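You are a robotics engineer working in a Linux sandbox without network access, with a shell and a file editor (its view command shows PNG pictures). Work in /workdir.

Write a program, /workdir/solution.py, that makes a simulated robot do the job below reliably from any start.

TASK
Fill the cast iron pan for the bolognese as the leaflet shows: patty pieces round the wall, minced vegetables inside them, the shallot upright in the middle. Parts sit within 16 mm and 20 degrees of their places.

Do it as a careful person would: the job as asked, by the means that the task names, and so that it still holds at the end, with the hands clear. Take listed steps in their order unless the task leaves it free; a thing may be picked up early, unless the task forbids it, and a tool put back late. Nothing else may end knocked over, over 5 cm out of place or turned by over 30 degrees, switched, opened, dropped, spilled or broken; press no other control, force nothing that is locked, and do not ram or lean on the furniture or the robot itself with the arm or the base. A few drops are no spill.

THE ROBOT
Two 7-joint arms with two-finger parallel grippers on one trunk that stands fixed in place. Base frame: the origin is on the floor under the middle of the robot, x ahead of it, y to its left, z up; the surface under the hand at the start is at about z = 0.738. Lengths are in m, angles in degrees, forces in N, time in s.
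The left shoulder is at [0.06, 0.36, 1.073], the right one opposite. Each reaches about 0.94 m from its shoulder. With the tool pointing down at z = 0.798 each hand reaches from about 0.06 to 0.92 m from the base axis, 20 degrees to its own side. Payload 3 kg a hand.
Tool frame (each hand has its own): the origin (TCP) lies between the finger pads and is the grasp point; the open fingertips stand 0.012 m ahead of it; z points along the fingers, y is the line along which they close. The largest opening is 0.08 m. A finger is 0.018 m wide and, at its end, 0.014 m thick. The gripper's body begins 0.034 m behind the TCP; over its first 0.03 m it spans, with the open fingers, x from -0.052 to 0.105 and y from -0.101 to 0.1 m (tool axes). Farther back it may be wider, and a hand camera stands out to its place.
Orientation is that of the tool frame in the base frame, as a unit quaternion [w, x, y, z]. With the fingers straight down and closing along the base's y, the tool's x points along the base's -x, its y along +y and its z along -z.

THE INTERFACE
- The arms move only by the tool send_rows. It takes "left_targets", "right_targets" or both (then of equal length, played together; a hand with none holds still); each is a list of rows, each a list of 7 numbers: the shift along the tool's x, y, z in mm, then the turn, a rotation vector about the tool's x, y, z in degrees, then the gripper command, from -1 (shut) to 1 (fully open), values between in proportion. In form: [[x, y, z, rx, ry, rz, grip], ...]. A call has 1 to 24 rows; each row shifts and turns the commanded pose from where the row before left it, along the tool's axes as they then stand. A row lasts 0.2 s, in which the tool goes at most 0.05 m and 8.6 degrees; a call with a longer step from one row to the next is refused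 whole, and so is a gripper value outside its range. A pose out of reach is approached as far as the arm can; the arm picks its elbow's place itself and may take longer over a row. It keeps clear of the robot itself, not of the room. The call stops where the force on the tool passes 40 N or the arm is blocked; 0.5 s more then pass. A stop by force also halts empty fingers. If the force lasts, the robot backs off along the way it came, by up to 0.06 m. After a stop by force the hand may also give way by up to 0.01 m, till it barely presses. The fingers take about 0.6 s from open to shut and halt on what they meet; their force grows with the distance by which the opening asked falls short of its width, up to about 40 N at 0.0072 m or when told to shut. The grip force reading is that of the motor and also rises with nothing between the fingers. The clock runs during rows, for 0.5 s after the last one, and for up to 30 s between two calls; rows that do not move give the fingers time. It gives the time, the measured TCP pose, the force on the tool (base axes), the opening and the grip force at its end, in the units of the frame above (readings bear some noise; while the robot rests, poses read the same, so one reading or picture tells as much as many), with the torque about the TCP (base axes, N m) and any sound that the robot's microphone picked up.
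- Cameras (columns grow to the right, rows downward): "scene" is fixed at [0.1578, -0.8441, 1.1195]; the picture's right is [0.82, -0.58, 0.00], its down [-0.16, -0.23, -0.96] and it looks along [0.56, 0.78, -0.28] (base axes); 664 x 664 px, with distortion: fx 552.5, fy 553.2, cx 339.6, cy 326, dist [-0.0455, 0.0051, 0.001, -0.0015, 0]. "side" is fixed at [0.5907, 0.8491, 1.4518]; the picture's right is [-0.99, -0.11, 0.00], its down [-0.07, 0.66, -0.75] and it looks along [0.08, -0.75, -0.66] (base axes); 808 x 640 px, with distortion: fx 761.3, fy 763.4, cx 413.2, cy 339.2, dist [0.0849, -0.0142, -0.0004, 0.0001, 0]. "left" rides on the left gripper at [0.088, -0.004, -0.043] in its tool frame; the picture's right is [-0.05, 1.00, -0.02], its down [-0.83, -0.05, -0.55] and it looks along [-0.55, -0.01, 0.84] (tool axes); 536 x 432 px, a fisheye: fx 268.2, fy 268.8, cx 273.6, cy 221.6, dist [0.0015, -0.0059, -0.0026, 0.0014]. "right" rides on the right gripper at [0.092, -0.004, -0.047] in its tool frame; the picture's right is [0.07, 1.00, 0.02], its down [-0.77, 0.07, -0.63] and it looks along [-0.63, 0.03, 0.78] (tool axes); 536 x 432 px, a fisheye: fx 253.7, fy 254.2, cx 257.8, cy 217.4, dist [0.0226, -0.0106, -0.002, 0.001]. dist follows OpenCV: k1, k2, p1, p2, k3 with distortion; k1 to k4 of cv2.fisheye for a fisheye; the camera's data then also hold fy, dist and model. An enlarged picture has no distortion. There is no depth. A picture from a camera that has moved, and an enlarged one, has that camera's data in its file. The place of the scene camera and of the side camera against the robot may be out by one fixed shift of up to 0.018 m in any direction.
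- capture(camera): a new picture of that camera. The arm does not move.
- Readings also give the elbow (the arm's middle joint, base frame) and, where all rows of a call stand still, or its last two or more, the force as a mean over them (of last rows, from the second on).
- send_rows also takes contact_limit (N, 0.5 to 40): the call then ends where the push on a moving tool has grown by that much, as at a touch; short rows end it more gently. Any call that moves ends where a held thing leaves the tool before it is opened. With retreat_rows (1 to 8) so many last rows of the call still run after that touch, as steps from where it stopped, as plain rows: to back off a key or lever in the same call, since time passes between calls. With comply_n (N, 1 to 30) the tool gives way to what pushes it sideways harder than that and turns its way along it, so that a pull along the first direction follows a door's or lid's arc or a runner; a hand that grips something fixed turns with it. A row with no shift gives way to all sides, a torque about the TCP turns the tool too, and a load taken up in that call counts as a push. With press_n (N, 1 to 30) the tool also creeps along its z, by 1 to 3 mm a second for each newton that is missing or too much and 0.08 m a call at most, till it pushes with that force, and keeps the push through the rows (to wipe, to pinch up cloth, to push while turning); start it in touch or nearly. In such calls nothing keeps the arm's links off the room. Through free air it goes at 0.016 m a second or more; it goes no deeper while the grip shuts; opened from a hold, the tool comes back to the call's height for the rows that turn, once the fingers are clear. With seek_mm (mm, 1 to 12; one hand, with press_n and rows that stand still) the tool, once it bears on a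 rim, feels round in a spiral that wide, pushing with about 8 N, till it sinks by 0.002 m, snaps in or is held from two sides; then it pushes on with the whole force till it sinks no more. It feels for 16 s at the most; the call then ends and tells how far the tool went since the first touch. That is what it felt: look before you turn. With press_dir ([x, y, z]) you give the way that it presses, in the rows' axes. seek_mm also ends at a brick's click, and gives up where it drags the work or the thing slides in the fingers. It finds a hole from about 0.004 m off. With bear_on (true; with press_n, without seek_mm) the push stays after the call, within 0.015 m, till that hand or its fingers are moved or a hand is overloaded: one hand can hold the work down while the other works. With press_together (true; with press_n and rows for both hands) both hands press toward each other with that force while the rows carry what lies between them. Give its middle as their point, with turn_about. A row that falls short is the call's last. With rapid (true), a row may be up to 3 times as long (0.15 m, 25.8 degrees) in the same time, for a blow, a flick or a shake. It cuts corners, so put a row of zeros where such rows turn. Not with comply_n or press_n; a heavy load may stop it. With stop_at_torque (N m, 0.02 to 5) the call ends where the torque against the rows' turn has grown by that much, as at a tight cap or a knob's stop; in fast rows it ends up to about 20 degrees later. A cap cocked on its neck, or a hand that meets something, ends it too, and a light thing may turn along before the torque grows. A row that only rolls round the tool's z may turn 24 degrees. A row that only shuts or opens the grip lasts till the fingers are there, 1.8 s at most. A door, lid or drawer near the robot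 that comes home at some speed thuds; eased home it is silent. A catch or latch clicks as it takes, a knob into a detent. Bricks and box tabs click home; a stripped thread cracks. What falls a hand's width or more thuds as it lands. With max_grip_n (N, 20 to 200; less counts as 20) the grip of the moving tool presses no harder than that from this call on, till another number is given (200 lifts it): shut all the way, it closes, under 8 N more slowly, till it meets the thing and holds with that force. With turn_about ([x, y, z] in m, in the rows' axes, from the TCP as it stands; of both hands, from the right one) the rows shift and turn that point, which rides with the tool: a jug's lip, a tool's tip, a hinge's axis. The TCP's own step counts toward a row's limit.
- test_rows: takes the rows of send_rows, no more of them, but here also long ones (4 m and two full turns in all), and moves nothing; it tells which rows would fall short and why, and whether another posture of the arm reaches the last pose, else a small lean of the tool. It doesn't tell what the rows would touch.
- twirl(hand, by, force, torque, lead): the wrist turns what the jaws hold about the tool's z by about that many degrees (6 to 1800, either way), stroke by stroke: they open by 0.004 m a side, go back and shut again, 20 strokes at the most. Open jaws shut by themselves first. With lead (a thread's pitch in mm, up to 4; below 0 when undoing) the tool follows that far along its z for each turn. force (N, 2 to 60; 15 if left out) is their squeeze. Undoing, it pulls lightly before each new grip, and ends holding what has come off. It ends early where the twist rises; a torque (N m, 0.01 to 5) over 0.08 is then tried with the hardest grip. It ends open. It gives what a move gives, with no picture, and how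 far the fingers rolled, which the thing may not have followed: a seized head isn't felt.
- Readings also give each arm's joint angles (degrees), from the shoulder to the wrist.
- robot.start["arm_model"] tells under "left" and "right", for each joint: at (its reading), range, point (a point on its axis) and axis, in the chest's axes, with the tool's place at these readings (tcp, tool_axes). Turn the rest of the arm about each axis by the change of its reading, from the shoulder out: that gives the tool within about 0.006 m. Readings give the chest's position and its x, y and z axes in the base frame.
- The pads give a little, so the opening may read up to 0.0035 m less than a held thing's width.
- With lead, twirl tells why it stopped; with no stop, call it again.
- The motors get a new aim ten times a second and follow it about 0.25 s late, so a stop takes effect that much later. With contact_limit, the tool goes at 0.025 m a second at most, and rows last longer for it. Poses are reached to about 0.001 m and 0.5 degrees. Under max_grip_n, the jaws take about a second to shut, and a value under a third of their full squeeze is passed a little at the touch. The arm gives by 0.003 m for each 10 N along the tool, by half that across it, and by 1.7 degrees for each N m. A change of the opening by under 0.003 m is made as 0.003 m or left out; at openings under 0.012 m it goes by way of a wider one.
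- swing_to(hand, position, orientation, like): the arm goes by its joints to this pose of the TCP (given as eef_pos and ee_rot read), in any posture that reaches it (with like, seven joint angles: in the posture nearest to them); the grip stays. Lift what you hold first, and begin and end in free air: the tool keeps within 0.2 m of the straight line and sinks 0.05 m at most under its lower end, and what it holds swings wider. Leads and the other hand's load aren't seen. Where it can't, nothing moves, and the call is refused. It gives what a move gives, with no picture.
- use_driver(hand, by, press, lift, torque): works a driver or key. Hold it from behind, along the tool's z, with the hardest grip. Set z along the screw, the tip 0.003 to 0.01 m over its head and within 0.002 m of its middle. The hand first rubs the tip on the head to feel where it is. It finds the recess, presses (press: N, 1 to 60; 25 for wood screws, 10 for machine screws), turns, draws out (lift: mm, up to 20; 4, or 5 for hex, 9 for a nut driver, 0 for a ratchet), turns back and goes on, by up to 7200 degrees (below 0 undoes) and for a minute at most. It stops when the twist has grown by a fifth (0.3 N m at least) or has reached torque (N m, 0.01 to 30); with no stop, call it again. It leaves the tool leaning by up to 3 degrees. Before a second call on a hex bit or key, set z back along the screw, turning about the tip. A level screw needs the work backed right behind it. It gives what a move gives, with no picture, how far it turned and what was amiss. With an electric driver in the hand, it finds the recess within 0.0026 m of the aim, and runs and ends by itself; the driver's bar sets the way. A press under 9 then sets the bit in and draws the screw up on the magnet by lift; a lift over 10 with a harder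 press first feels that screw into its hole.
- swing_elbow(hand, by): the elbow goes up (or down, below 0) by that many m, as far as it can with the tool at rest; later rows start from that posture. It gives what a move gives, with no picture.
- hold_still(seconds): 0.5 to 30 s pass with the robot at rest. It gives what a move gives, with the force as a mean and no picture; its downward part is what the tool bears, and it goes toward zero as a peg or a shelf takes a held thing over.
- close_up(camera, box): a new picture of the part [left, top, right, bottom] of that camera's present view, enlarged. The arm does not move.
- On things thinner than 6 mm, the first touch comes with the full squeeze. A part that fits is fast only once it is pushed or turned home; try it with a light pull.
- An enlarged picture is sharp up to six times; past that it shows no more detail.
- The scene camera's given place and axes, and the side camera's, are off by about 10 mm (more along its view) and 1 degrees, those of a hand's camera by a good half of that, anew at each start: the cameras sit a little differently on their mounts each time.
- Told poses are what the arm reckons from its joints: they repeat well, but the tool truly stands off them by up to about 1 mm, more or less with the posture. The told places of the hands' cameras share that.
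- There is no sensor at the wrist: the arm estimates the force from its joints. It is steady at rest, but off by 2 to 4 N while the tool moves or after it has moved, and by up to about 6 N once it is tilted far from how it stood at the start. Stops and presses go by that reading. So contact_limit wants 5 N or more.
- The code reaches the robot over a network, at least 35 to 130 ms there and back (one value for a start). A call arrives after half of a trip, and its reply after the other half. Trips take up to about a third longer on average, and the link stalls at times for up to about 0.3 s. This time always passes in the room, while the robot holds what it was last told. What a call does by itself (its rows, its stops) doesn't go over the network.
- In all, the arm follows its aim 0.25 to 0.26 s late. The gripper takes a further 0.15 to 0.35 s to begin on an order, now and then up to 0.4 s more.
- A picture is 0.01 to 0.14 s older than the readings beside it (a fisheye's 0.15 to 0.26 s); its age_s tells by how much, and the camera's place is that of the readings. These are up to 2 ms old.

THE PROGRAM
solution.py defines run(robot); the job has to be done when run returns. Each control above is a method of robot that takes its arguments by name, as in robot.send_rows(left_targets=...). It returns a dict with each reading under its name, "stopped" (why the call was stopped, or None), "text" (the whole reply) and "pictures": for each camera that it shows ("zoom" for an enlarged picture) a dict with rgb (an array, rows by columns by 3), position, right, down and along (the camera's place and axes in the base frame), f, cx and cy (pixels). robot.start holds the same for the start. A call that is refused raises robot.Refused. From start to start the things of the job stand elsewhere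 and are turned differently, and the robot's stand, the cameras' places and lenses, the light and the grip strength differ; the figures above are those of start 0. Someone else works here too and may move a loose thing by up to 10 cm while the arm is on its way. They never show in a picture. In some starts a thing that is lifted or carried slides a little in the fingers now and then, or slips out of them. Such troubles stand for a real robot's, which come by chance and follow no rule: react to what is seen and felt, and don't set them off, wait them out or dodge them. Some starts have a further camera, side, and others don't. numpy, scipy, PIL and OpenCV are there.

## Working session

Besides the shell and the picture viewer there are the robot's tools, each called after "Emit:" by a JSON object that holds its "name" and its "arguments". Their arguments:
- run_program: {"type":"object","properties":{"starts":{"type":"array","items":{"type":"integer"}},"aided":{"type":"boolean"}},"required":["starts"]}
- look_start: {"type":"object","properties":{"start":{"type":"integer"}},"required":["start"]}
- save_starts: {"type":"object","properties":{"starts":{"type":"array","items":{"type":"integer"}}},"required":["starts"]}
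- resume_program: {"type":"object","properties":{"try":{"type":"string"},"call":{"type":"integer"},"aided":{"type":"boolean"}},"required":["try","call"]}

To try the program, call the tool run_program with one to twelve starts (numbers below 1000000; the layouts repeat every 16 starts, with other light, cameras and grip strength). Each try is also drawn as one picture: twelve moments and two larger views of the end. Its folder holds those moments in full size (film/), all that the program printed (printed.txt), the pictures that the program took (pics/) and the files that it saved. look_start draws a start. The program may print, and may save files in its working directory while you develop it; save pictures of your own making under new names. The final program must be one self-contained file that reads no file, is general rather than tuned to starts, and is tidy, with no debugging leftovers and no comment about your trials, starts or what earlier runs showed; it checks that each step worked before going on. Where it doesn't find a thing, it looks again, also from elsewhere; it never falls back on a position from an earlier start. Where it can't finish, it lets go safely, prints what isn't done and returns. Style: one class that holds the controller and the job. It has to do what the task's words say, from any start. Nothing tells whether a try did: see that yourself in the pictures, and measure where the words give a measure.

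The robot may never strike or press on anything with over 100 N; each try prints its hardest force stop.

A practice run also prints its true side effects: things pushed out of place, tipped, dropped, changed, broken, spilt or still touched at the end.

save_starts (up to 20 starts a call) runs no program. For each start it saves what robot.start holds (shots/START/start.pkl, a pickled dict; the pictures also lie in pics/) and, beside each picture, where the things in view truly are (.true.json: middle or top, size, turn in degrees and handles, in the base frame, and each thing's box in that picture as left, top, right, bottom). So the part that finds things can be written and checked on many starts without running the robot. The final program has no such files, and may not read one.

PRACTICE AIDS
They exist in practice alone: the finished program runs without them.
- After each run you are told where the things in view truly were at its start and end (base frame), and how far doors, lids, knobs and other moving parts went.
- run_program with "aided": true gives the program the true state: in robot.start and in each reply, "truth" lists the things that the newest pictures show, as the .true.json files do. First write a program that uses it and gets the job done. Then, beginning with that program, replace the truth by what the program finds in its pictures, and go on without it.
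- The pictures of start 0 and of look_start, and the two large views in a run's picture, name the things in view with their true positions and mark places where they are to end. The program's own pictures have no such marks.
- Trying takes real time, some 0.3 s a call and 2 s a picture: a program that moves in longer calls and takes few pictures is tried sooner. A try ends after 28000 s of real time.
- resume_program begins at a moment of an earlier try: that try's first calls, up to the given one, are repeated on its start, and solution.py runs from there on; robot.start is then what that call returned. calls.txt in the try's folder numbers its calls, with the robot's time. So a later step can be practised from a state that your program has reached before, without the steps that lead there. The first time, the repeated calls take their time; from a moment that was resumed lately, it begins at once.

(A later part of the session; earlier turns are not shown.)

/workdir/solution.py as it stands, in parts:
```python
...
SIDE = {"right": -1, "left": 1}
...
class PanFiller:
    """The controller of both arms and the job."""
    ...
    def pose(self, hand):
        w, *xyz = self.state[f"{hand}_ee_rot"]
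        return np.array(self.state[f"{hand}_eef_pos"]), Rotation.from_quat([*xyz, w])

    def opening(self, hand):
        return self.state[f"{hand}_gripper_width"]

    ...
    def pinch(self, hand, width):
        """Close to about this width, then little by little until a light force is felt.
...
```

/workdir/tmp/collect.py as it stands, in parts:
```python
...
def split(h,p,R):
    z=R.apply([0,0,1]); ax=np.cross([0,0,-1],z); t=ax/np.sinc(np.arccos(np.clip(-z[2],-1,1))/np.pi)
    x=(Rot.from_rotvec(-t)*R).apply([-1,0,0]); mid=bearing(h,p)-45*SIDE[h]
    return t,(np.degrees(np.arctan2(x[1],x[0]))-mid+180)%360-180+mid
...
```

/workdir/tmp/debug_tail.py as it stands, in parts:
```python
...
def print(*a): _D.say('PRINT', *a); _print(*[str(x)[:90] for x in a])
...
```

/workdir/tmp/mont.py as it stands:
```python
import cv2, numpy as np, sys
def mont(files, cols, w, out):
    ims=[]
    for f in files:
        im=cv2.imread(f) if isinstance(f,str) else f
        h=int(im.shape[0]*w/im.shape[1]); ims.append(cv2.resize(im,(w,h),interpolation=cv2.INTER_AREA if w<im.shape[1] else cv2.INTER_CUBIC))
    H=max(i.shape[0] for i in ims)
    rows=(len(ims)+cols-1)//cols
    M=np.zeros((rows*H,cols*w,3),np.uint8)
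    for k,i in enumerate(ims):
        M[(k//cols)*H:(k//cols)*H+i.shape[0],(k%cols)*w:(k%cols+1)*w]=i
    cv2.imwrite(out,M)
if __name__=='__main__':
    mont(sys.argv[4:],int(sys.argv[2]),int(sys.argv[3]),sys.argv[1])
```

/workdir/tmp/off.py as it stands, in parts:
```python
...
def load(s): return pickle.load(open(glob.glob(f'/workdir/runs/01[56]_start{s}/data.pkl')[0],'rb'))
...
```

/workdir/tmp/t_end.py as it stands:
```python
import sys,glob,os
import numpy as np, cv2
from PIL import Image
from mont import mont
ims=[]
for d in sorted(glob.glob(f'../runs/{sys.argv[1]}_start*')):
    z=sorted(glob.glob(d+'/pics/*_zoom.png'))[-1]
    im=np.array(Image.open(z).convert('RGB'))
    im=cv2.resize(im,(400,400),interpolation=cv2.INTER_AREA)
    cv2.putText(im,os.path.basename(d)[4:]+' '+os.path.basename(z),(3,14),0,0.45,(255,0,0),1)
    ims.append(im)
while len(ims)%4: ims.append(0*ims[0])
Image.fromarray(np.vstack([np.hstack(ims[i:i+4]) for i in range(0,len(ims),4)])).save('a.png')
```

Emit:
{"name": "run_program", "arguments": {"starts": [12012,12013,12014,12015]}}

```text
start 12012: the program ran to its end; ended at 1255 s after 790 calls; force stops 0; side effects: patty broken; patty broken; picture: runs/047_start12012/film.png
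truly, at the start (base frame, m): cast iron pan middle [0.691, -0.165, 0.777], turned -86.0 degrees; patty piece middle [0.553, -0.395, 0.763], turned 98.0 degrees; patty piece middle [0.615, 0.248, 0.768], turned 82.0 degrees; patty piece middle [0.577, -0.517, 0.768], turned -65.0 degrees; patty piece middle [0.636, 0.056, 0.768], turned -42.0 degrees; patty piece middle [0.713, -0.544, 0.768], turned 122.0 degrees; patty piece middle [0.553, 0.08, 0.768], turned -108.0 degrees; patty piece middle [0.733, -0.381, 0.768], turned 83.0 degrees; patty piece middle [0.677, 0.208, 0.768], turned -29.0 degrees; patty piece middle [0.864, -0.452, 0.768], turned -165.0 degrees; patty piece middle [0.571, 0.156, 0.768], turned 40.0 degrees; minced carrot portion middle [0.843, 0.172, 0.766], turned 178.0 degrees; minced celery portion middle [0.782, 0.064, 0.766], turned 167.0 degrees; minced onion portion middle [0.768, -0.539, 0.766], turned 0.0 degrees; minced carrot portion middle [0.818, -0.474, 0.766], turned 17.0 degrees; minced celery portion middle [0.761, -0.605, 0.766], turned 176.0 degrees
truly, at the end (base frame, m): cast iron pan middle [0.691, -0.165, 0.777], turned -86.0 degrees; patty piece middle [0.641, -0.249, 0.764], turned 77.0 degrees; patty piece middle [0.601, -0.205, 0.764], turned 73.0 degrees; patty piece middle [0.761, -0.244, 0.764], turned 26.0 degrees; patty piece middle [0.788, -0.125, 0.764], turned -81.0 degrees; patty piece middle [0.748, -0.072, 0.764], turned 152.0 degrees; patty piece middle [0.593, -0.142, 0.764], turned -128.0 degrees; patty piece middle [0.701, -0.267, 0.764], turned 93.0 degrees; patty piece middle [0.625, -0.087, 0.764], turned -59.0 degrees; patty piece middle [0.789, -0.189, 0.764], turned -166.0 degrees; patty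 piece middle [0.688, -0.058, 0.764], turned 18.0 degrees; minced carrot portion middle [0.689, -0.119, 0.763], turned -113.0 degrees; minced celery portion middle [0.651, -0.145, 0.763], turned 107.0 degrees; minced onion portion middle [0.656, -0.19, 0.763], turned 35.0 degrees; minced carrot portion middle [0.697, -0.21, 0.763], turned 36.0 degrees; minced celery portion middle [0.735, -0.184, 0.763], turned -144.0 degrees
The pan is filled.

start 12013: the program ran to its end; ended at 1200 s after 758 calls; force stops 0; side effects: none; picture: runs/047_start12013/film.png
truly, at the start (base frame, m): cast iron pan middle [0.662, -0.061, 0.76], turned -85.0 degrees; patty piece middle [0.652, -0.302, 0.753], turned -151.0 degrees; patty piece middle [0.621, 0.336, 0.753], turned 163.0 degrees; patty piece middle [0.62, -0.431, 0.753], turned 54.0 degrees; patty piece middle [0.553, 0.188, 0.753], turned -27.0 degrees; patty piece middle [0.577, -0.496, 0.753], turned 106.0 degrees; patty piece middle [0.676, 0.177, 0.753], turned 113.0 degrees; patty piece middle [0.793, -0.314, 0.753], turned 53.0 degrees; patty piece middle [0.65, 0.225, 0.753], turned -68.0 degrees; patty piece middle [0.652, -0.481, 0.753], turned 18.0 degrees; patty piece middle [0.479, 0.224, 0.743], turned 12.0 degrees; minced carrot portion middle [0.576, -0.339, 0.752], turned 100.0 degrees; minced celery portion middle [0.78, -0.427, 0.752], turned -153.0 degrees; minced onion portion middle [0.842, -0.402, 0.752], turned 93.0 degrees; minced carrot portion middle [0.762, 0.17, 0.752], turned 112.0 degrees; minced celery portion middle [0.816, 0.262, 0.742], turned -154.0 degrees
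truly, at the end (base frame, m): cast iron pan middle [0.662, -0.061, 0.76], turned -85.0 degrees; patty piece middle [0.669, -0.156, 0.748], turned -141.0 degrees; patty piece middle [0.75, -0.024, 0.748], turned 43.0 degrees; patty piece middle [0.722, -0.132, 0.748], turned 66.0 degrees; patty piece middle [0.652, 0.031, 0.748], turned -56.0 degrees; patty piece middle [0.575, -0.098, 0.748], turned 136.0 degrees; patty piece middle [0.599, 0.01, 0.748], turned 103.0 degrees; patty piece middle [0.754, -0.083, 0.748], turned 73.0 degrees; patty piece middle [0.566, -0.04, 0.748], turned -109.0 degrees; patty piece middle [0.612, -0.143, 0.748], turned 57.0 degrees; patty piece middle [0.709, 0.019, 0.748], turned -98.0 degrees; minced carrot portion middle [0.664, -0.105, 0.747], turned 119.0 degrees; minced celery portion middle [0.699, -0.08, 0.747], turned -122.0 degrees; minced onion portion middle [0.626, -0.085, 0.747], turned -7.0 degrees; minced carrot portion middle [0.658, -0.019, 0.747], turned 91.0 degrees; minced celery portion middle [0.621, -0.045, 0.747], turned -115.0 degrees
Trying again: the patty is no longer where it was seen
The pan is filled.

start 12014: the program ran to its end; ended at 1131 s after 724 calls; force stops 0; side effects: none; picture: runs/047_start12014/film.png
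truly, at the start (base frame, m): cast iron pan middle [0.723, -0.09, 0.776], turned -96.0 degrees; patty piece middle [0.906, -0.355, 0.768], turned -31.0 degrees; patty piece middle [0.642, 0.338, 0.768], turned 68.0 degrees; patty piece middle [0.674, -0.418, 0.768], turned 109.0 degrees; patty piece middle [0.591, 0.25, 0.768], turned 108.0 degrees; patty piece middle [0.749, -0.517, 0.768], turned -14.0 degrees; patty piece middle [0.588, 0.161, 0.768], turned -139.0 degrees; patty piece middle [0.634, -0.373, 0.768], turned -67.0 degrees; patty piece middle [0.682, 0.129, 0.768], turned 165.0 degrees; patty piece middle [0.718, -0.317, 0.768], turned 22.0 degrees; patty piece middle [0.651, 0.198, 0.768], turned -112.0 degrees; minced carrot portion middle [0.745, 0.259, 0.767], turned -51.0 degrees; minced celery portion middle [0.816, 0.286, 0.767], turned -45.0 degrees; minced onion portion middle [0.663, -0.542, 0.767], turned 24.0 degrees; minced carrot portion middle [0.692, -0.502, 0.767], turned 12.0 degrees; minced celery portion middle [0.759, 0.394, 0.758], turned -72.0 degrees
truly, at the end (base frame, m): cast iron pan middle [0.723, -0.09, 0.776], turned -96.0 degrees; patty piece middle [0.772, -0.176, 0.763], turned -80.0 degrees; patty piece middle [0.675, -0.008, 0.763], turned 48.0 degrees; patty piece middle [0.788, -0.02, 0.763], turned 69.0 degrees; patty piece middle [0.629, -0.113, 0.763], turned 87.0 degrees; patty piece middle [0.813, -0.131, 0.763], turned 15.0 degrees; patty piece middle [0.634, -0.054, 0.763], turned -159.0 degrees; patty piece middle [0.657, -0.166, 0.763], turned -34.0 degrees; patty piece middle [0.817, -0.072, 0.763], turned -176.0 degrees; patty piece middle [0.714, -0.19, 0.763], turned 33.0 degrees; patty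 piece middle [0.733, 0.004, 0.763], turned -122.0 degrees; minced carrot portion middle [0.727, -0.049, 0.763], turned -71.0 degrees; minced celery portion middle [0.689, -0.066, 0.763], turned -74.0 degrees; minced onion portion middle [0.762, -0.073, 0.763], turned 65.0 degrees; minced carrot portion middle [0.718, -0.136, 0.763], turned 41.0 degrees; minced celery portion middle [0.761, -0.119, 0.763], turned -43.0 degrees
The pan is filled.

start 12015: the program ran to its end; ended at 1151 s after 773 calls; force stops 0; side effects: none; picture: runs/047_start12015/film.png
truly, at the start (base frame, m): cast iron pan middle [0.697, 0.0, 0.758], turned -92.0 degrees; patty piece middle [0.8, -0.322, 0.751], turned 132.0 degrees; patty piece middle [0.632, 0.376, 0.751], turned 16.0 degrees; patty piece middle [0.889, -0.359, 0.751], turned -69.0 degrees; patty piece middle [0.69, 0.311, 0.751], turned -149.0 degrees; patty piece middle [0.633, -0.421, 0.751], turned 60.0 degrees; patty piece middle [0.547, 0.207, 0.746], turned 122.0 degrees; patty piece middle [0.822, -0.205, 0.751], turned 10.0 degrees; patty piece middle [0.59, 0.313, 0.751], turned 53.0 degrees; patty piece middle [0.668, -0.381, 0.751], turned 52.0 degrees; patty piece middle [0.608, 0.238, 0.751], turned -170.0 degrees; minced carrot portion middle [0.786, 0.347, 0.751], turned -170.0 degrees; minced celery portion middle [0.732, -0.301, 0.751], turned -10.0 degrees; minced onion portion middle [0.88, -0.268, 0.751], turned 42.0 degrees; minced carrot portion middle [0.736, 0.486, 0.74], turned -155.0 degrees; minced celery portion middle [0.807, 0.388, 0.751], turned -69.0 degrees
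truly, at the end (base frame, m): cast iron pan middle [0.697, 0.0, 0.758], turned -92.0 degrees; patty piece middle [0.605, -0.027, 0.746], turned 162.0 degrees; patty piece middle [0.7, 0.091, 0.746], turned 5.0 degrees; patty piece middle [0.691, -0.093, 0.746], turned -154.0 degrees; patty piece middle [0.754, 0.073, 0.746], turned -169.0 degrees; patty piece middle [0.749, -0.08, 0.746], turned 120.0 degrees; patty piece middle [0.609, 0.031, 0.746], turned 20.0 degrees; patty piece middle [0.786, -0.035, 0.746], turned 30.0 degrees; patty piece middle [0.643, 0.078, 0.746], turned 13.0 degrees; patty piece middle [0.637, -0.075, 0.746], turned 72.0 degrees; patty piece middle [0.789, 0.026, 0.746], turned 100.0 degrees; minced carrot portion middle [0.699, 0.042, 0.745], turned -180.0 degrees; minced celery portion middle [0.732, -0.024, 0.745], turned 9.0 degrees; minced onion portion middle [0.658, -0.021, 0.745], turned -28.0 degrees; minced carrot portion middle [0.694, -0.043, 0.745], turned 165.0 degrees; minced celery portion middle [0.658, 0.022, 0.745], turned -109.0 degrees
Trying again: the patty is no longer where it was seen
The pan is filled.
```

```bash
cd /workdir/tmp; python3 t_end.py '04[67]'; python3 - <<'E'
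import json,glob
for s in range(16):
    f=sorted(glob.glob(f'../shots/{s}/**/*scene*.true.json',recursive=True))
    t=json.load(open(f[0]))
    t=t if isinstance(t,list) else t.get('things',t)
    p=[x for x in t if 'pan' in str(x.get('name',''))][0]
    print(s,{k:v for k,v in p.items() if k not in('box','name','handles')})
E
```

```text
0 {'centre': [0.706, 0.001, 0.768], 'size': [0.372, 0.298, 0.062], 'yaw': -88.0, 'tilt': 0, 'foot_top_z': [0.737, 0.799]}
1 {'centre': [0.658, -0.194, 0.777], 'size': [0.376, 0.301, 0.062], 'yaw': -94.0, 'tilt': 0, 'foot_top_z': [0.745, 0.808]}
2 {'centre': [0.642, -0.071, 0.762], 'size': [0.366, 0.293, 0.061], 'yaw': -97.0, 'tilt': 0, 'foot_top_z': [0.731, 0.792]}
3 {'centre': [0.739, -0.146, 0.761], 'size': [0.351, 0.281, 0.058], 'yaw': -72.0, 'tilt': 0, 'foot_top_z': [0.732, 0.79]}
4 {'centre': [0.684, 0.041, 0.773], 'size': [0.34, 0.272, 0.056], 'yaw': -81.0, 'tilt': 0, 'foot_top_z': [0.745, 0.801]}
5 {'centre': [0.669, -0.013, 0.766], 'size': [0.343, 0.275, 0.057], 'yaw': -83.0, 'tilt': 0, 'foot_top_z': [0.737, 0.794]}
6 {'centre': [0.687, -0.111, 0.772], 'size': [0.375, 0.3, 0.062], 'yaw': -77.0, 'tilt': 0, 'foot_top_z': [0.741, 0.803]}
7 {'centre': [0.632, -0.037, 0.772], 'size': [0.329, 0.263, 0.054], 'yaw': -92.0, 'tilt': 0, 'foot_top_z': [0.745, 0.8]}
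8 {'centre': [0.683, -0.066, 0.769], 'size': [0.359, 0.287, 0.06], 'yaw': -84.0, 'tilt': 0, 'foot_top_z': [0.739, 0.799]}
9 {'centre': [0.724, -0.046, 0.771], 'size': [0.355, 0.284, 0.059], 'yaw': -81.0, 'tilt': 0, 'foot_top_z': [0.742, 0.801]}
10 {'centre': [0.684, -0.076, 0.772], 'size': [0.348, 0.278, 0.058], 'yaw': -89.0, 'tilt': 0, 'foot_top_z': [0.743, 0.801]}
11 {'centre': [0.704, -0.046, 0.763], 'size': [0.357, 0.286, 0.059], 'yaw': -71.0, 'tilt': 0, 'foot_top_z': [0.734, 0.793]}
12 {'centre': [0.691, -0.165, 0.777], 'size': [0.37, 0.296, 0.061], 'yaw': -86.0, 'tilt': 0, 'foot_top_z': [0.746, 0.807]}
13 {'centre': [0.662, -0.061, 0.76], 'size': [0.334, 0.268, 0.055], 'yaw': -85.0, 'tilt': 0, 'foot_top_z': [0.732, 0.787]}
14 {'centre': [0.723, -0.09, 0.776], 'size': [0.348, 0.278, 0.058], 'yaw': -96.0, 'tilt': 0, 'foot_top_z': [0.747, 0.805]}
15 {'centre': [0.697, 0.0, 0.758], 'size': [0.339, 0.271, 0.056], 'yaw': -92.0, 'tilt': 0, 'foot_top_z': [0.73, 0.786]}
```

View /workdir/tmp/a.png

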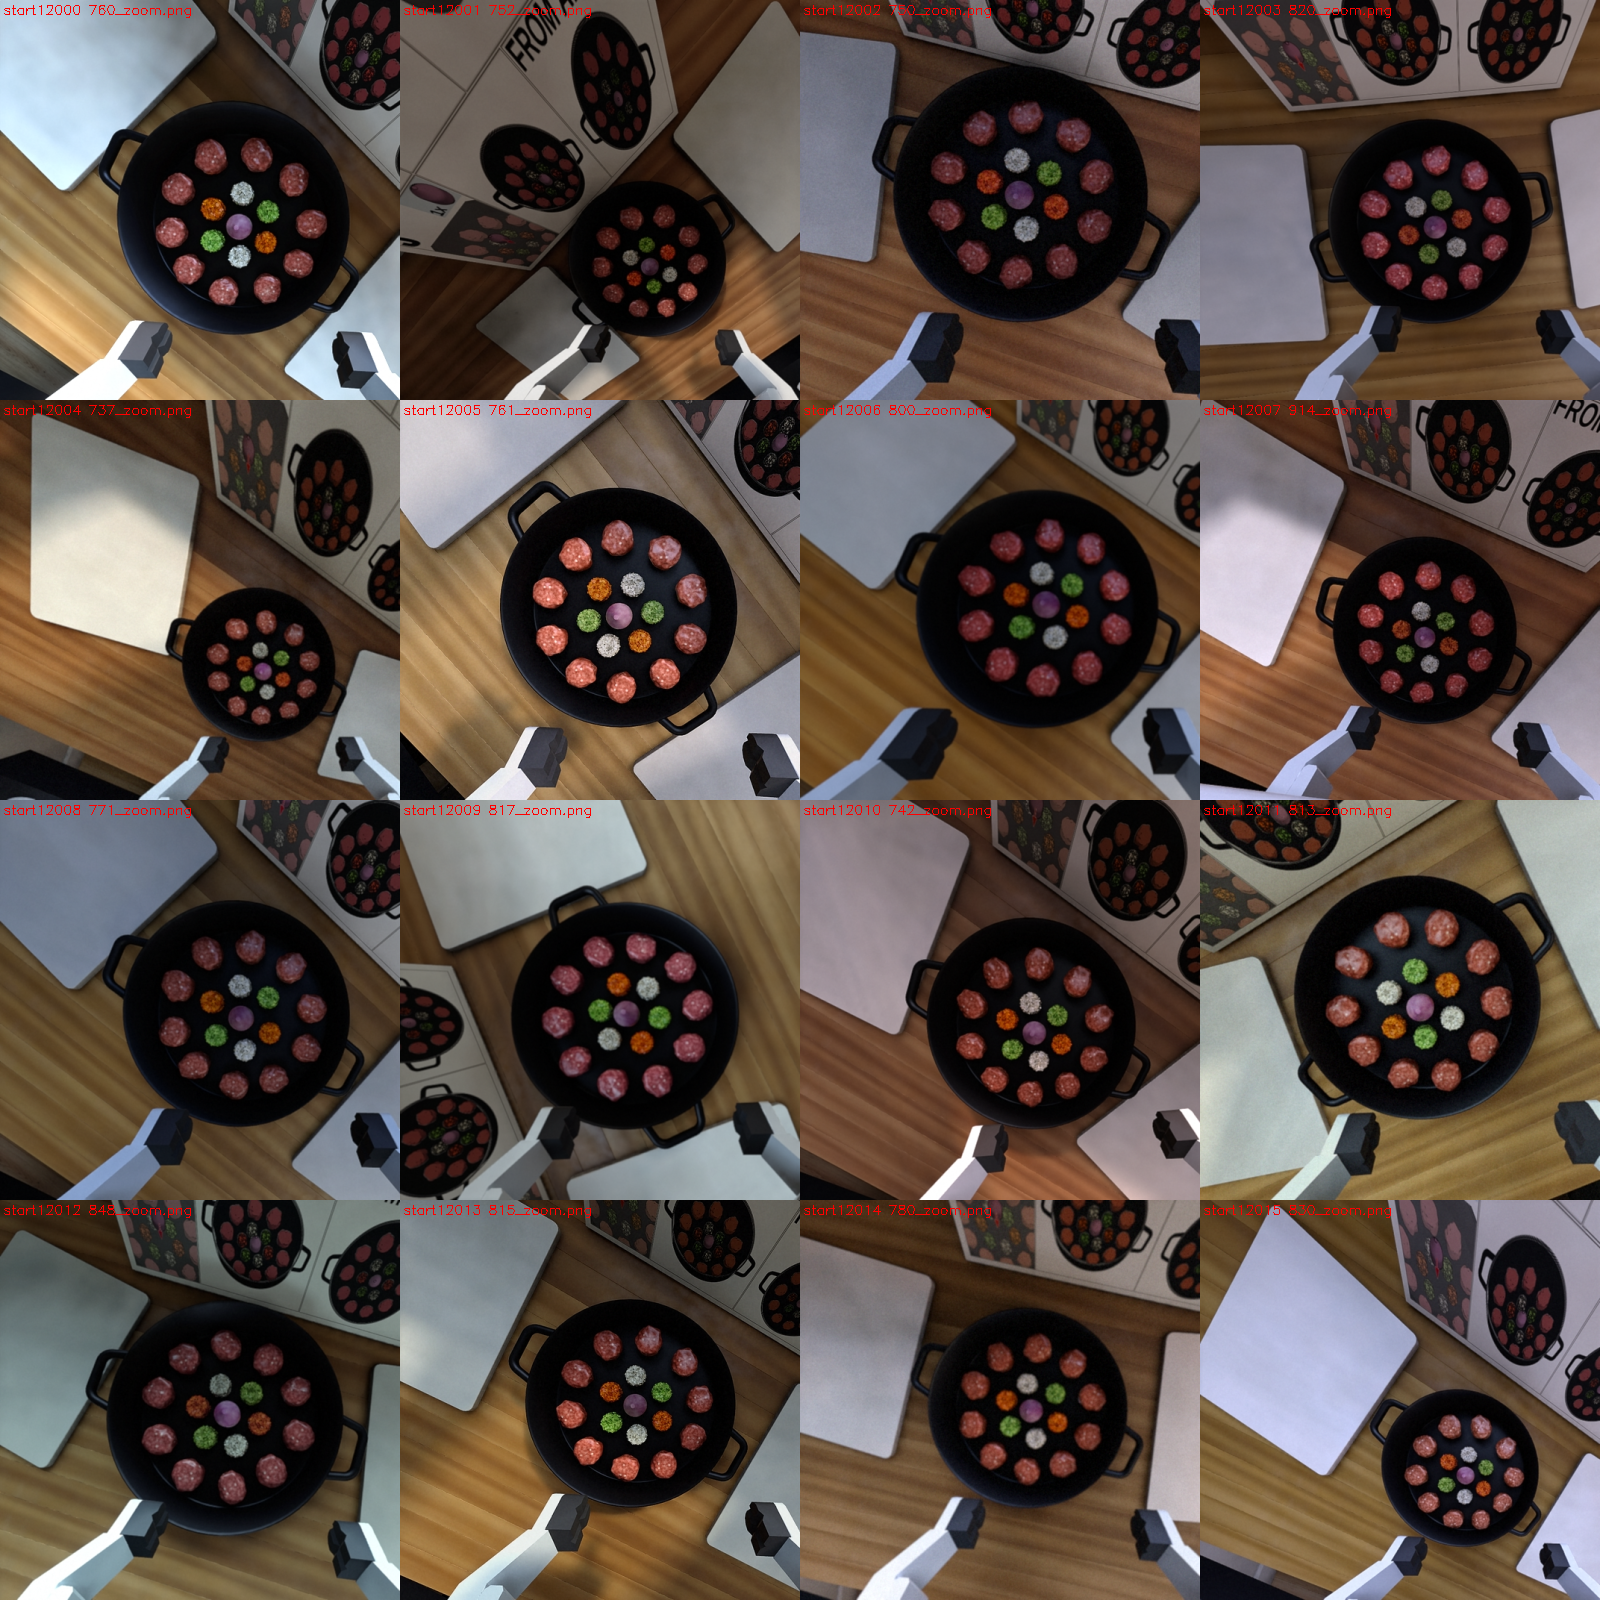

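```bash
cd /workdir; cp solution.py tmp/solution_047.py; python3 - <<E
L=[l.split() for l in open('runs/047_start12012/calls.txt')]
t=''.join({'send_rows':'s','hold_still':'h','capture':'C','close_up':'Z'}.get(l[3],'?') for l in L)
import re
for m in re.finditer(r'sZ(s[sh?]*)C(s+)',t):
    a,b=m.span(1)
    print(a+1,m.group(1),m.group(2),[round(float(L[i][1])-float(L[i-1][1]),1) for i in range(a,m.end()) if t[i]=='s'])
E
cat tmp/debug_tail.py
```

```text
114 ssssshhhss?s ssssss [2.8, 1.3, 1.3, 1.3, 1.3, 1.8, 1.6, 2.6, 1.7, 4.2, 1.2, 1.8, 1.6, 2.5]
147 ssssshhhhssshhhssshhhsss ssssss [2.8, 1.3, 1.4, 1.3, 1.0, 1.0, 1.3, 1.3, 1.2, 1.3, 1.4, 1.8, 1.7, 3.6, 1.6, 4.3, 1.0, 1.8, 1.6, 3.1]
193 ssssshhhsss ssssss [2.8, 1.3, 1.3, 1.3, 1.3, 1.8, 1.6, 1.7, 1.7, 4.2, 1.0, 1.8, 1.6, 2.9]
225 ssssshhhhss?s ssssss [2.8, 1.3, 1.3, 1.3, 1.2, 1.8, 1.6, 2.4, 1.6, 4.2, 1.0, 2.0, 1.6, 2.7]
259 ssssshhhsss ssssss [2.9, 1.3, 1.3, 1.3, 1.3, 1.8, 1.6, 3.4, 1.5, 4.2, 1.0, 1.8, 1.6, 2.1]
292 ssssshhhsss ssssss [2.9, 1.3, 1.3, 1.3, 1.3, 1.8, 1.6, 2.5, 1.5, 4.2, 1.2, 1.8, 1.6, 3.3]
324 ssssshhhhsss ssssss [2.8, 1.3, 1.4, 1.3, 1.1, 1.8, 1.6, 2.2, 1.7, 4.2, 1.0, 1.8, 1.6, 2.7]
358 ssssshhhhssshhhssshhhsss ssssss [2.9, 1.3, 1.3, 1.3, 1.0, 1.2, 1.2, 1.3, 1.2, 1.4, 1.3, 1.8, 1.6, 3.4, 1.6, 4.2, 1.0, 1.9, 1.6, 1.9]
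403 ssssshhhhsss ssssss [2.9, 1.3, 1.3, 1.3, 1.2, 1.8, 1.7, 2.0, 1.4, 4.2, 1.3, 1.7, 1.6, 2.1]
436 ssssshhhhsss ssssss [2.8, 1.4, 1.3, 1.3, 1.2, 1.8, 1.6, 2.4, 1.4, 4.2, 1.2, 1.8, 1.6, 2.5]
469 ssssshhhssshhhsss ssssss [2.8, 1.4, 1.3, 1.3, 1.3, 1.2, 1.4, 1.3, 1.8, 1.6, 3.2, 1.7, 4.2, 1.0, 1.9, 1.6, 2.9]
507 ssssshhhsss ssssss [2.8, 1.3, 1.3, 1.4, 1.3, 1.7, 1.7, 2.4, 1.4, 4.2, 1.0, 1.9, 1.6, 1.9]
539 ssssshhhsss ssssss [2.8, 1.3, 1.3, 1.4, 1.3, 1.8, 1.6, 3.0, 1.5, 4.2, 1.4, 1.8, 1.6, 1.9]
572 ssssshhhssshhhhsss ssssss [2.8, 1.3, 1.4, 1.3, 1.3, 1.0, 1.2, 1.1, 1.8, 1.6, 2.7, 1.4, 4.0, 1.2, 1.8, 1.6, 2.7]
611 ssssshhhssshhhsshhhhhshhhhh ssssss [2.8, 1.3, 1.3, 1.3, 1.3, 1.2, 1.4, 1.3, 1.8, 1.6, 2.9, 1.7, 4.2, 1.2, 1.8, 1.6, 3.1]
660 ssssshhhssshhhssshhhss?shhhhh sssssss [2.8, 1.3, 1.3, 1.3, 1.4, 1.2, 1.3, 1.3, 1.2, 1.3, 1.3, 1.8, 1.6, 3.6, 1.5, 4.3, 1.2, 1.8, 1.6, 5.5, 1.6]
712 ssssshhhssshhhssshhhsshhhhhshhhhh ssssss [2.8, 1.3, 1.3, 1.3, 1.3, 1.2, 1.3, 1.4, 1.0, 1.4, 1.3, 1.8, 1.7, 2.5, 1.7, 4.2, 1.0, 1.8, 1.6, 1.8]
767 ssssshhhsss ssssss [3.4, 1.3, 1.3, 1.3, 1.3, 1.8, 1.4, 2.7, 1.4, 4.1, 1.0, 1.8, 1.4, 3.7]


import pickle, traceback, time as _time
np.set_printoptions(suppress=True, precision=3, linewidth=200)
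class Debug(PanFiller):
    def __init__(s, robot):
        super().__init__(robot); s.n = 0; s.forces = []
    def say(s, *a):
        with open('log.txt', 'a') as f: _print(f"[{s.state['time']:.0f}]", *a, file=f)
    def dump(s, tag, **kw):
        def plain(x):
            if isinstance(x, Record): return {k: (v.astype(np.uint8) if k == 'rgb' else plain(v)) for k, v in vars(x).items()}
            if isinstance(x, (list, tuple)): return [plain(a) for a in x]
            return x
        s.n += 1
        pickle.dump({k: plain(v) for k, v in dict(kw, pan=s.pan, leaflet=s.leaflet, table=s.table, white=s.white, pieces=s.pieces, state={k: v for k, v in s.state.items() if k != 'pictures'}).items()}, open(f'd{s.n:03d}_{tag}.pkl', 'wb'))
    def stereo(s, views, middle, half, step):
        s.dump('scan', views=views, middle=middle, half=half, step=step, hand=[h for h in SIDE if not s.parked[h]][0])
        return super().stereo(views, middle, half, step)
    def find_pan(s):
        super().find_pan(); s.say('PAN', s.pan.middle, round(s.pan.radius, 4), s.pan.angle, 'table', round(s.table, 4), 'leaf', s.leaflet.foot, round(s.leaflet.half, 3), tilt(s.leaflet.axes[2]).round(1), s.mount_error)
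    def mend_posture(s, h):
        e = s.state[h + '_elbow']; p = s.pose(h)[0]; j = np.round(s.state[h + '_joint angles']); super().mend_posture(h)
        if e != s.state[h + '_elbow']: s.say('ELBOW', h, j, np.round(s.state[h + '_joint angles']), s.state['stopped'], (1000 * (s.pose(h)[0] - p)).round(1), s.state[h + '_finger_force'])
    def fit_pan(s, v):
        p = super().fit_pan(v); s.say('FITPAN', p.middle, round(p.radius, 4), p.angle); return p
    def settle(s, p, o):
        p.raw = (round(1000 * (p.middle[2] - s.table - s.size(p.kind)[1]), 1), round(float(tilt(p.axis)))); super().settle(p, o)
    def find_pieces(s, scan, white):
        t = _time.process_time(); f = super().find_pieces(scan, white)
        s.say(f'LOOK d{s.n} {"N" if scan.step < 0.0007 else "F"} {_time.process_time() - t:.1f}s', ' '.join(f"{p.kind[:2]}({p.middle[0]:.3f},{p.middle[1]:.3f} z{p.raw[0]} t{p.raw[1]} D{p.doubt:.1f})" for p in f)); return f
    def send(s, hand, steps, **o):
        r = super().send(hand, steps, **o)
        if r: s.say('STOP', hand, r, s.state[hand + '_eef_pos'], s.state[hand + '_force'])
        for l in s.state['text'].split('\n'):
            if 'sound' in l.lower() or 'thud' in l.lower(): s.say('SOUND', l)
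        return r
    def order(s, control, **a):
        super().order(control, **a)
        if s.state['stopped'] and not any(k.endswith('targets') for k in a): s.say('OTHERSTOP', a, s.state['stopped'], [(s.state[h + '_eef_pos'], s.state[h + '_elbow'], s.state[h + '_force']) for h in SIDE])
        if s.state['time'] > 4500: raise SystemError('watchdog')
    def take(s, m):
        s.say(f'TAKE {m.hand} {m.piece.kind} {m.piece.middle} t{tilt(m.piece.axis):.0f} -> {m.place.middle} cost {m.cost:.1f} slack {1000 * (m.opening - m.width):.0f} lean {tilt(-m.pick[1].apply(UP)):.0f}/{tilt(-m.put[1].apply(UP)):.0f} rise {1000 * (m.pick[0][2] - m.piece.middle[2]):.1f}/{1000 * (m.put[0][2] - m.place.middle[2]):.1f}'); super().take(m)
    def squeeze(s, hand, n):
        f = super().squeeze(hand, n); s.forces.append(f"{1000 * s.opening(hand):.1f}:{f:.1f}" + ('' if n == 1 else 'm')); return f
    def pinch(s, hand, w):
        s.forces = []; r = super().pinch(hand, w); s.say(f'PINCH {1000 * w:.1f}', *s.forces, r); s.forces = []; return r
    def carry(s, m):
        try: super().carry(m)
        finally: s.say('CARRY', *s.forces)
    def creep(s, hand, p, r, *a):
        e0 = s.pose(hand)[0] - p; x = super().creep(hand, p, r, *a); s.say('CREEP', (1000 * e0).round(1), (1000 * (s.pose(hand)[0] - p)).round(1), np.degrees((s.pose(hand)[1] * r.inv()).magnitude()).round(1), s.state[hand + '_force']); return x
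    def close_up(s, *a): s.last_view = super().close_up(*a); return s.last_view
    def capture(s, *a): s.last_view = super().capture(*a); return s.last_view
    def check_piece(s, hand, piece):
        try: super().check_piece(hand, piece)
        finally: s.dump('piece', view=s.last_view, piece=piece, hand=hand)
    def check_pan(s, hand, *a):
        try: super().check_pan(hand, *a)
        finally: s.dump('pan', view=s.last_view, hand=hand)


_print = print
def print(*a): _D.say('PRINT', *a); _print(*[str(x)[:90] for x in a])
def run(robot):
    global _D
    _D = Debug(robot); _D.run()
    try: _D.look('right', _D.pan.middle, FAR); _D.park('right')
    except Setback: pass
```

```bash
cd /workdir; cat > tmp/inj_pinch.py <<'E'


def run(robot):
    job = PanFiller.__new__(PanFiller)
    job.robot, job.state, job.grip = robot, robot.start, {}
    hand = min(SIDE, key=lambda h: job.pose(h)[0][2])
    order = job.order

    def told(control, **a):
        order(control, **a)
        s = job.state
        asked = [round(40 * (v[0][6] + 1), 2) for k, v in a.items() if k.endswith("targets")]
        print(s["time"], asked, s[hand + "_gripper_width"], s[hand + "_finger_force"], s[hand + "_force"], (s["stopped"] or "")[:140])

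    job.order = told
    print(hand, job.pose(hand)[0], job.opening(hand), job.state[hand + "_force"])
    print(job.pinch(hand, job.opening(hand) - 0.012))
E
cat parts/*.py tmp/inj_pinch.py > solution.py; cd tmp; python3 - <<'E'
import glob,cv2,os
from mont import mont
d='../runs/047_start12012'
L=[l.split() for l in open(d+'/calls.txt')]
t=''.join({'send_rows':'s','hold_still':'h','capture':'C','close_up':'Z'}.get(l[3],'?') for l in L)
P=[p for p in sorted(glob.glob(d+'/pics/*.png')) if '000_' not in p]
ims=[]
for k in (146,357):
    n=sum(c in 'CZ' for c in t[:k])
    for p in P[n-2:n+2]:
        im=cv2.convertScaleAbs(cv2.imread(p),alpha=1.5); ims.append(im)
mont(ims,4,380,'a.png')
E
```

```text
(no output)
```

Emit:
{"name": "resume_program", "arguments": {"try": "047_start12012", "call": 147}}

```text
start 12012: the program ran to its end; ended at 272 s after 20 calls; force stops 0; side effects: patty broken; patty is still touched; picture: runs/048_start12012/film.png
truly, at the start (base frame, m): cast iron pan middle [0.691, -0.165, 0.777], turned -86.0 degrees; patty piece middle [0.553, -0.395, 0.763], turned 98.0 degrees; patty piece middle [0.615, 0.248, 0.768], turned 82.0 degrees; patty piece middle [0.577, -0.517, 0.768], turned -65.0 degrees; patty piece middle [0.636, 0.056, 0.768], turned -42.0 degrees; patty piece middle [0.713, -0.544, 0.768], turned 122.0 degrees; patty piece middle [0.553, 0.08, 0.768], turned -108.0 degrees; patty piece middle [0.733, -0.381, 0.768], turned 83.0 degrees; patty piece middle [0.677, 0.208, 0.768], turned -29.0 degrees; patty piece middle [0.864, -0.452, 0.768], turned -165.0 degrees; patty piece middle [0.571, 0.156, 0.768], turned 40.0 degrees; minced carrot portion middle [0.843, 0.172, 0.766], turned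 178.0 degrees; minced celery portion middle [0.782, 0.064, 0.766], turned 167.0 degrees; minced onion portion middle [0.768, -0.539, 0.766], turned 0.0 degrees; minced carrot portion middle [0.818, -0.474, 0.766], turned 17.0 degrees; minced celery portion middle [0.761, -0.605, 0.766], turned 176.0 degrees
truly, at the end (base frame, m): cast iron pan middle [0.691, -0.165, 0.777], turned -86.0 degrees; patty piece middle [0.553, -0.395, 0.763], turned 98.0 degrees; patty piece middle [0.615, 0.247, 0.768], turned 82.0 degrees; patty piece middle [0.577, -0.517, 0.768], turned -65.0 degrees; patty piece middle [0.636, 0.056, 0.768], turned -42.0 degrees; patty piece middle [0.713, -0.544, 0.768], turned 122.0 degrees; patty piece middle [0.553, 0.08, 0.768], turned -108.0 degrees; patty piece middle [0.733, -0.381, 0.768], turned 83.0 degrees; patty piece middle [0.625, -0.087, 0.764], turned -59.0 degrees; patty piece middle [0.864, -0.452, 0.768], turned -165.0 degrees; patty piece middle [0.571, 0.156, 0.768], turned 40.0 degrees; minced carrot portion middle [0.843, 0.172, 0.766], turned 178.0 degrees; minced celery portion middle [0.782, 0.064, 0.766], turned 167.0 degrees; minced onion portion middle [0.768, -0.539, 0.766], turned 0.0 degrees; minced carrot portion middle [0.818, -0.474, 0.766], turned 17.0 degrees; minced celery portion middle [0.761, -0.605, 0.766], turned 176.0 degrees
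left [0.6131 0.245  0.7788] 0.0516 [-0.4, -0.8, 0.6]
249.0 [49.54] 0.0484 0.1 [-0.4, -0.8, 0.6] 
250.4 [46.34] 0.0455 0.1 [-0.4, -0.8, 0.6] 
251.7 [43.45] 0.0426 0.1 [-0.4, -0.8, 0.6] 
252.7 [40.55] 0.0351 15.3 [-0.4, -0.8, 0.6] stopped in row 1 (left hand): the held thing left the tool; the commanded pose is now the measured one
254.3 [] 0.0406 0.0 [-0.4, -0.8, 0.6] 
255.4 [] 0.0406 0.0 [-0.4, -0.8, 0.6] 
256.5 [] 0.0406 0.1 [-0.4, -0.8, 0.6] 
257.6 [] 0.0406 0.1 [-0.4, -0.9, 0.6] 
258.6 [46.1] 0.0458 0.1 [-0.4, -0.9, 0.6] 
259.9 [42.1] 0.0418 0.0 [-0.4, -0.9, 0.6] 
261.2 [39.74] 0.0386 0.1 [-0.4, -0.9, 0.6] 
262.3 [] 0.0386 0.0 [-0.4, -0.9, 0.6] 
263.4 [] 0.0386 0.1 [-0.4, -0.8, 0.6] 
264.5 [] 0.0386 0.1 [-0.4, -0.9, 0.6] 
265.7 [44.1] 0.0438 0.1 [-0.4, -0.8, 0.6] 
267.0 [40.1] 0.0397 0.0 [-0.4, -0.8, 0.6] 
268.3 [37.64] 0.0371 1.9 [-0.5, -0.7, 0.5] 
269.4 [] 0.0371 1.6 [-0.4, -0.8, 0.5] 
270.5 [] 0.0371 1.7 [-0.4, -0.9, 0.6] 
271.6 [] 0.0371 2.1 [-0.5, -0.8, 0.6] 
True
```

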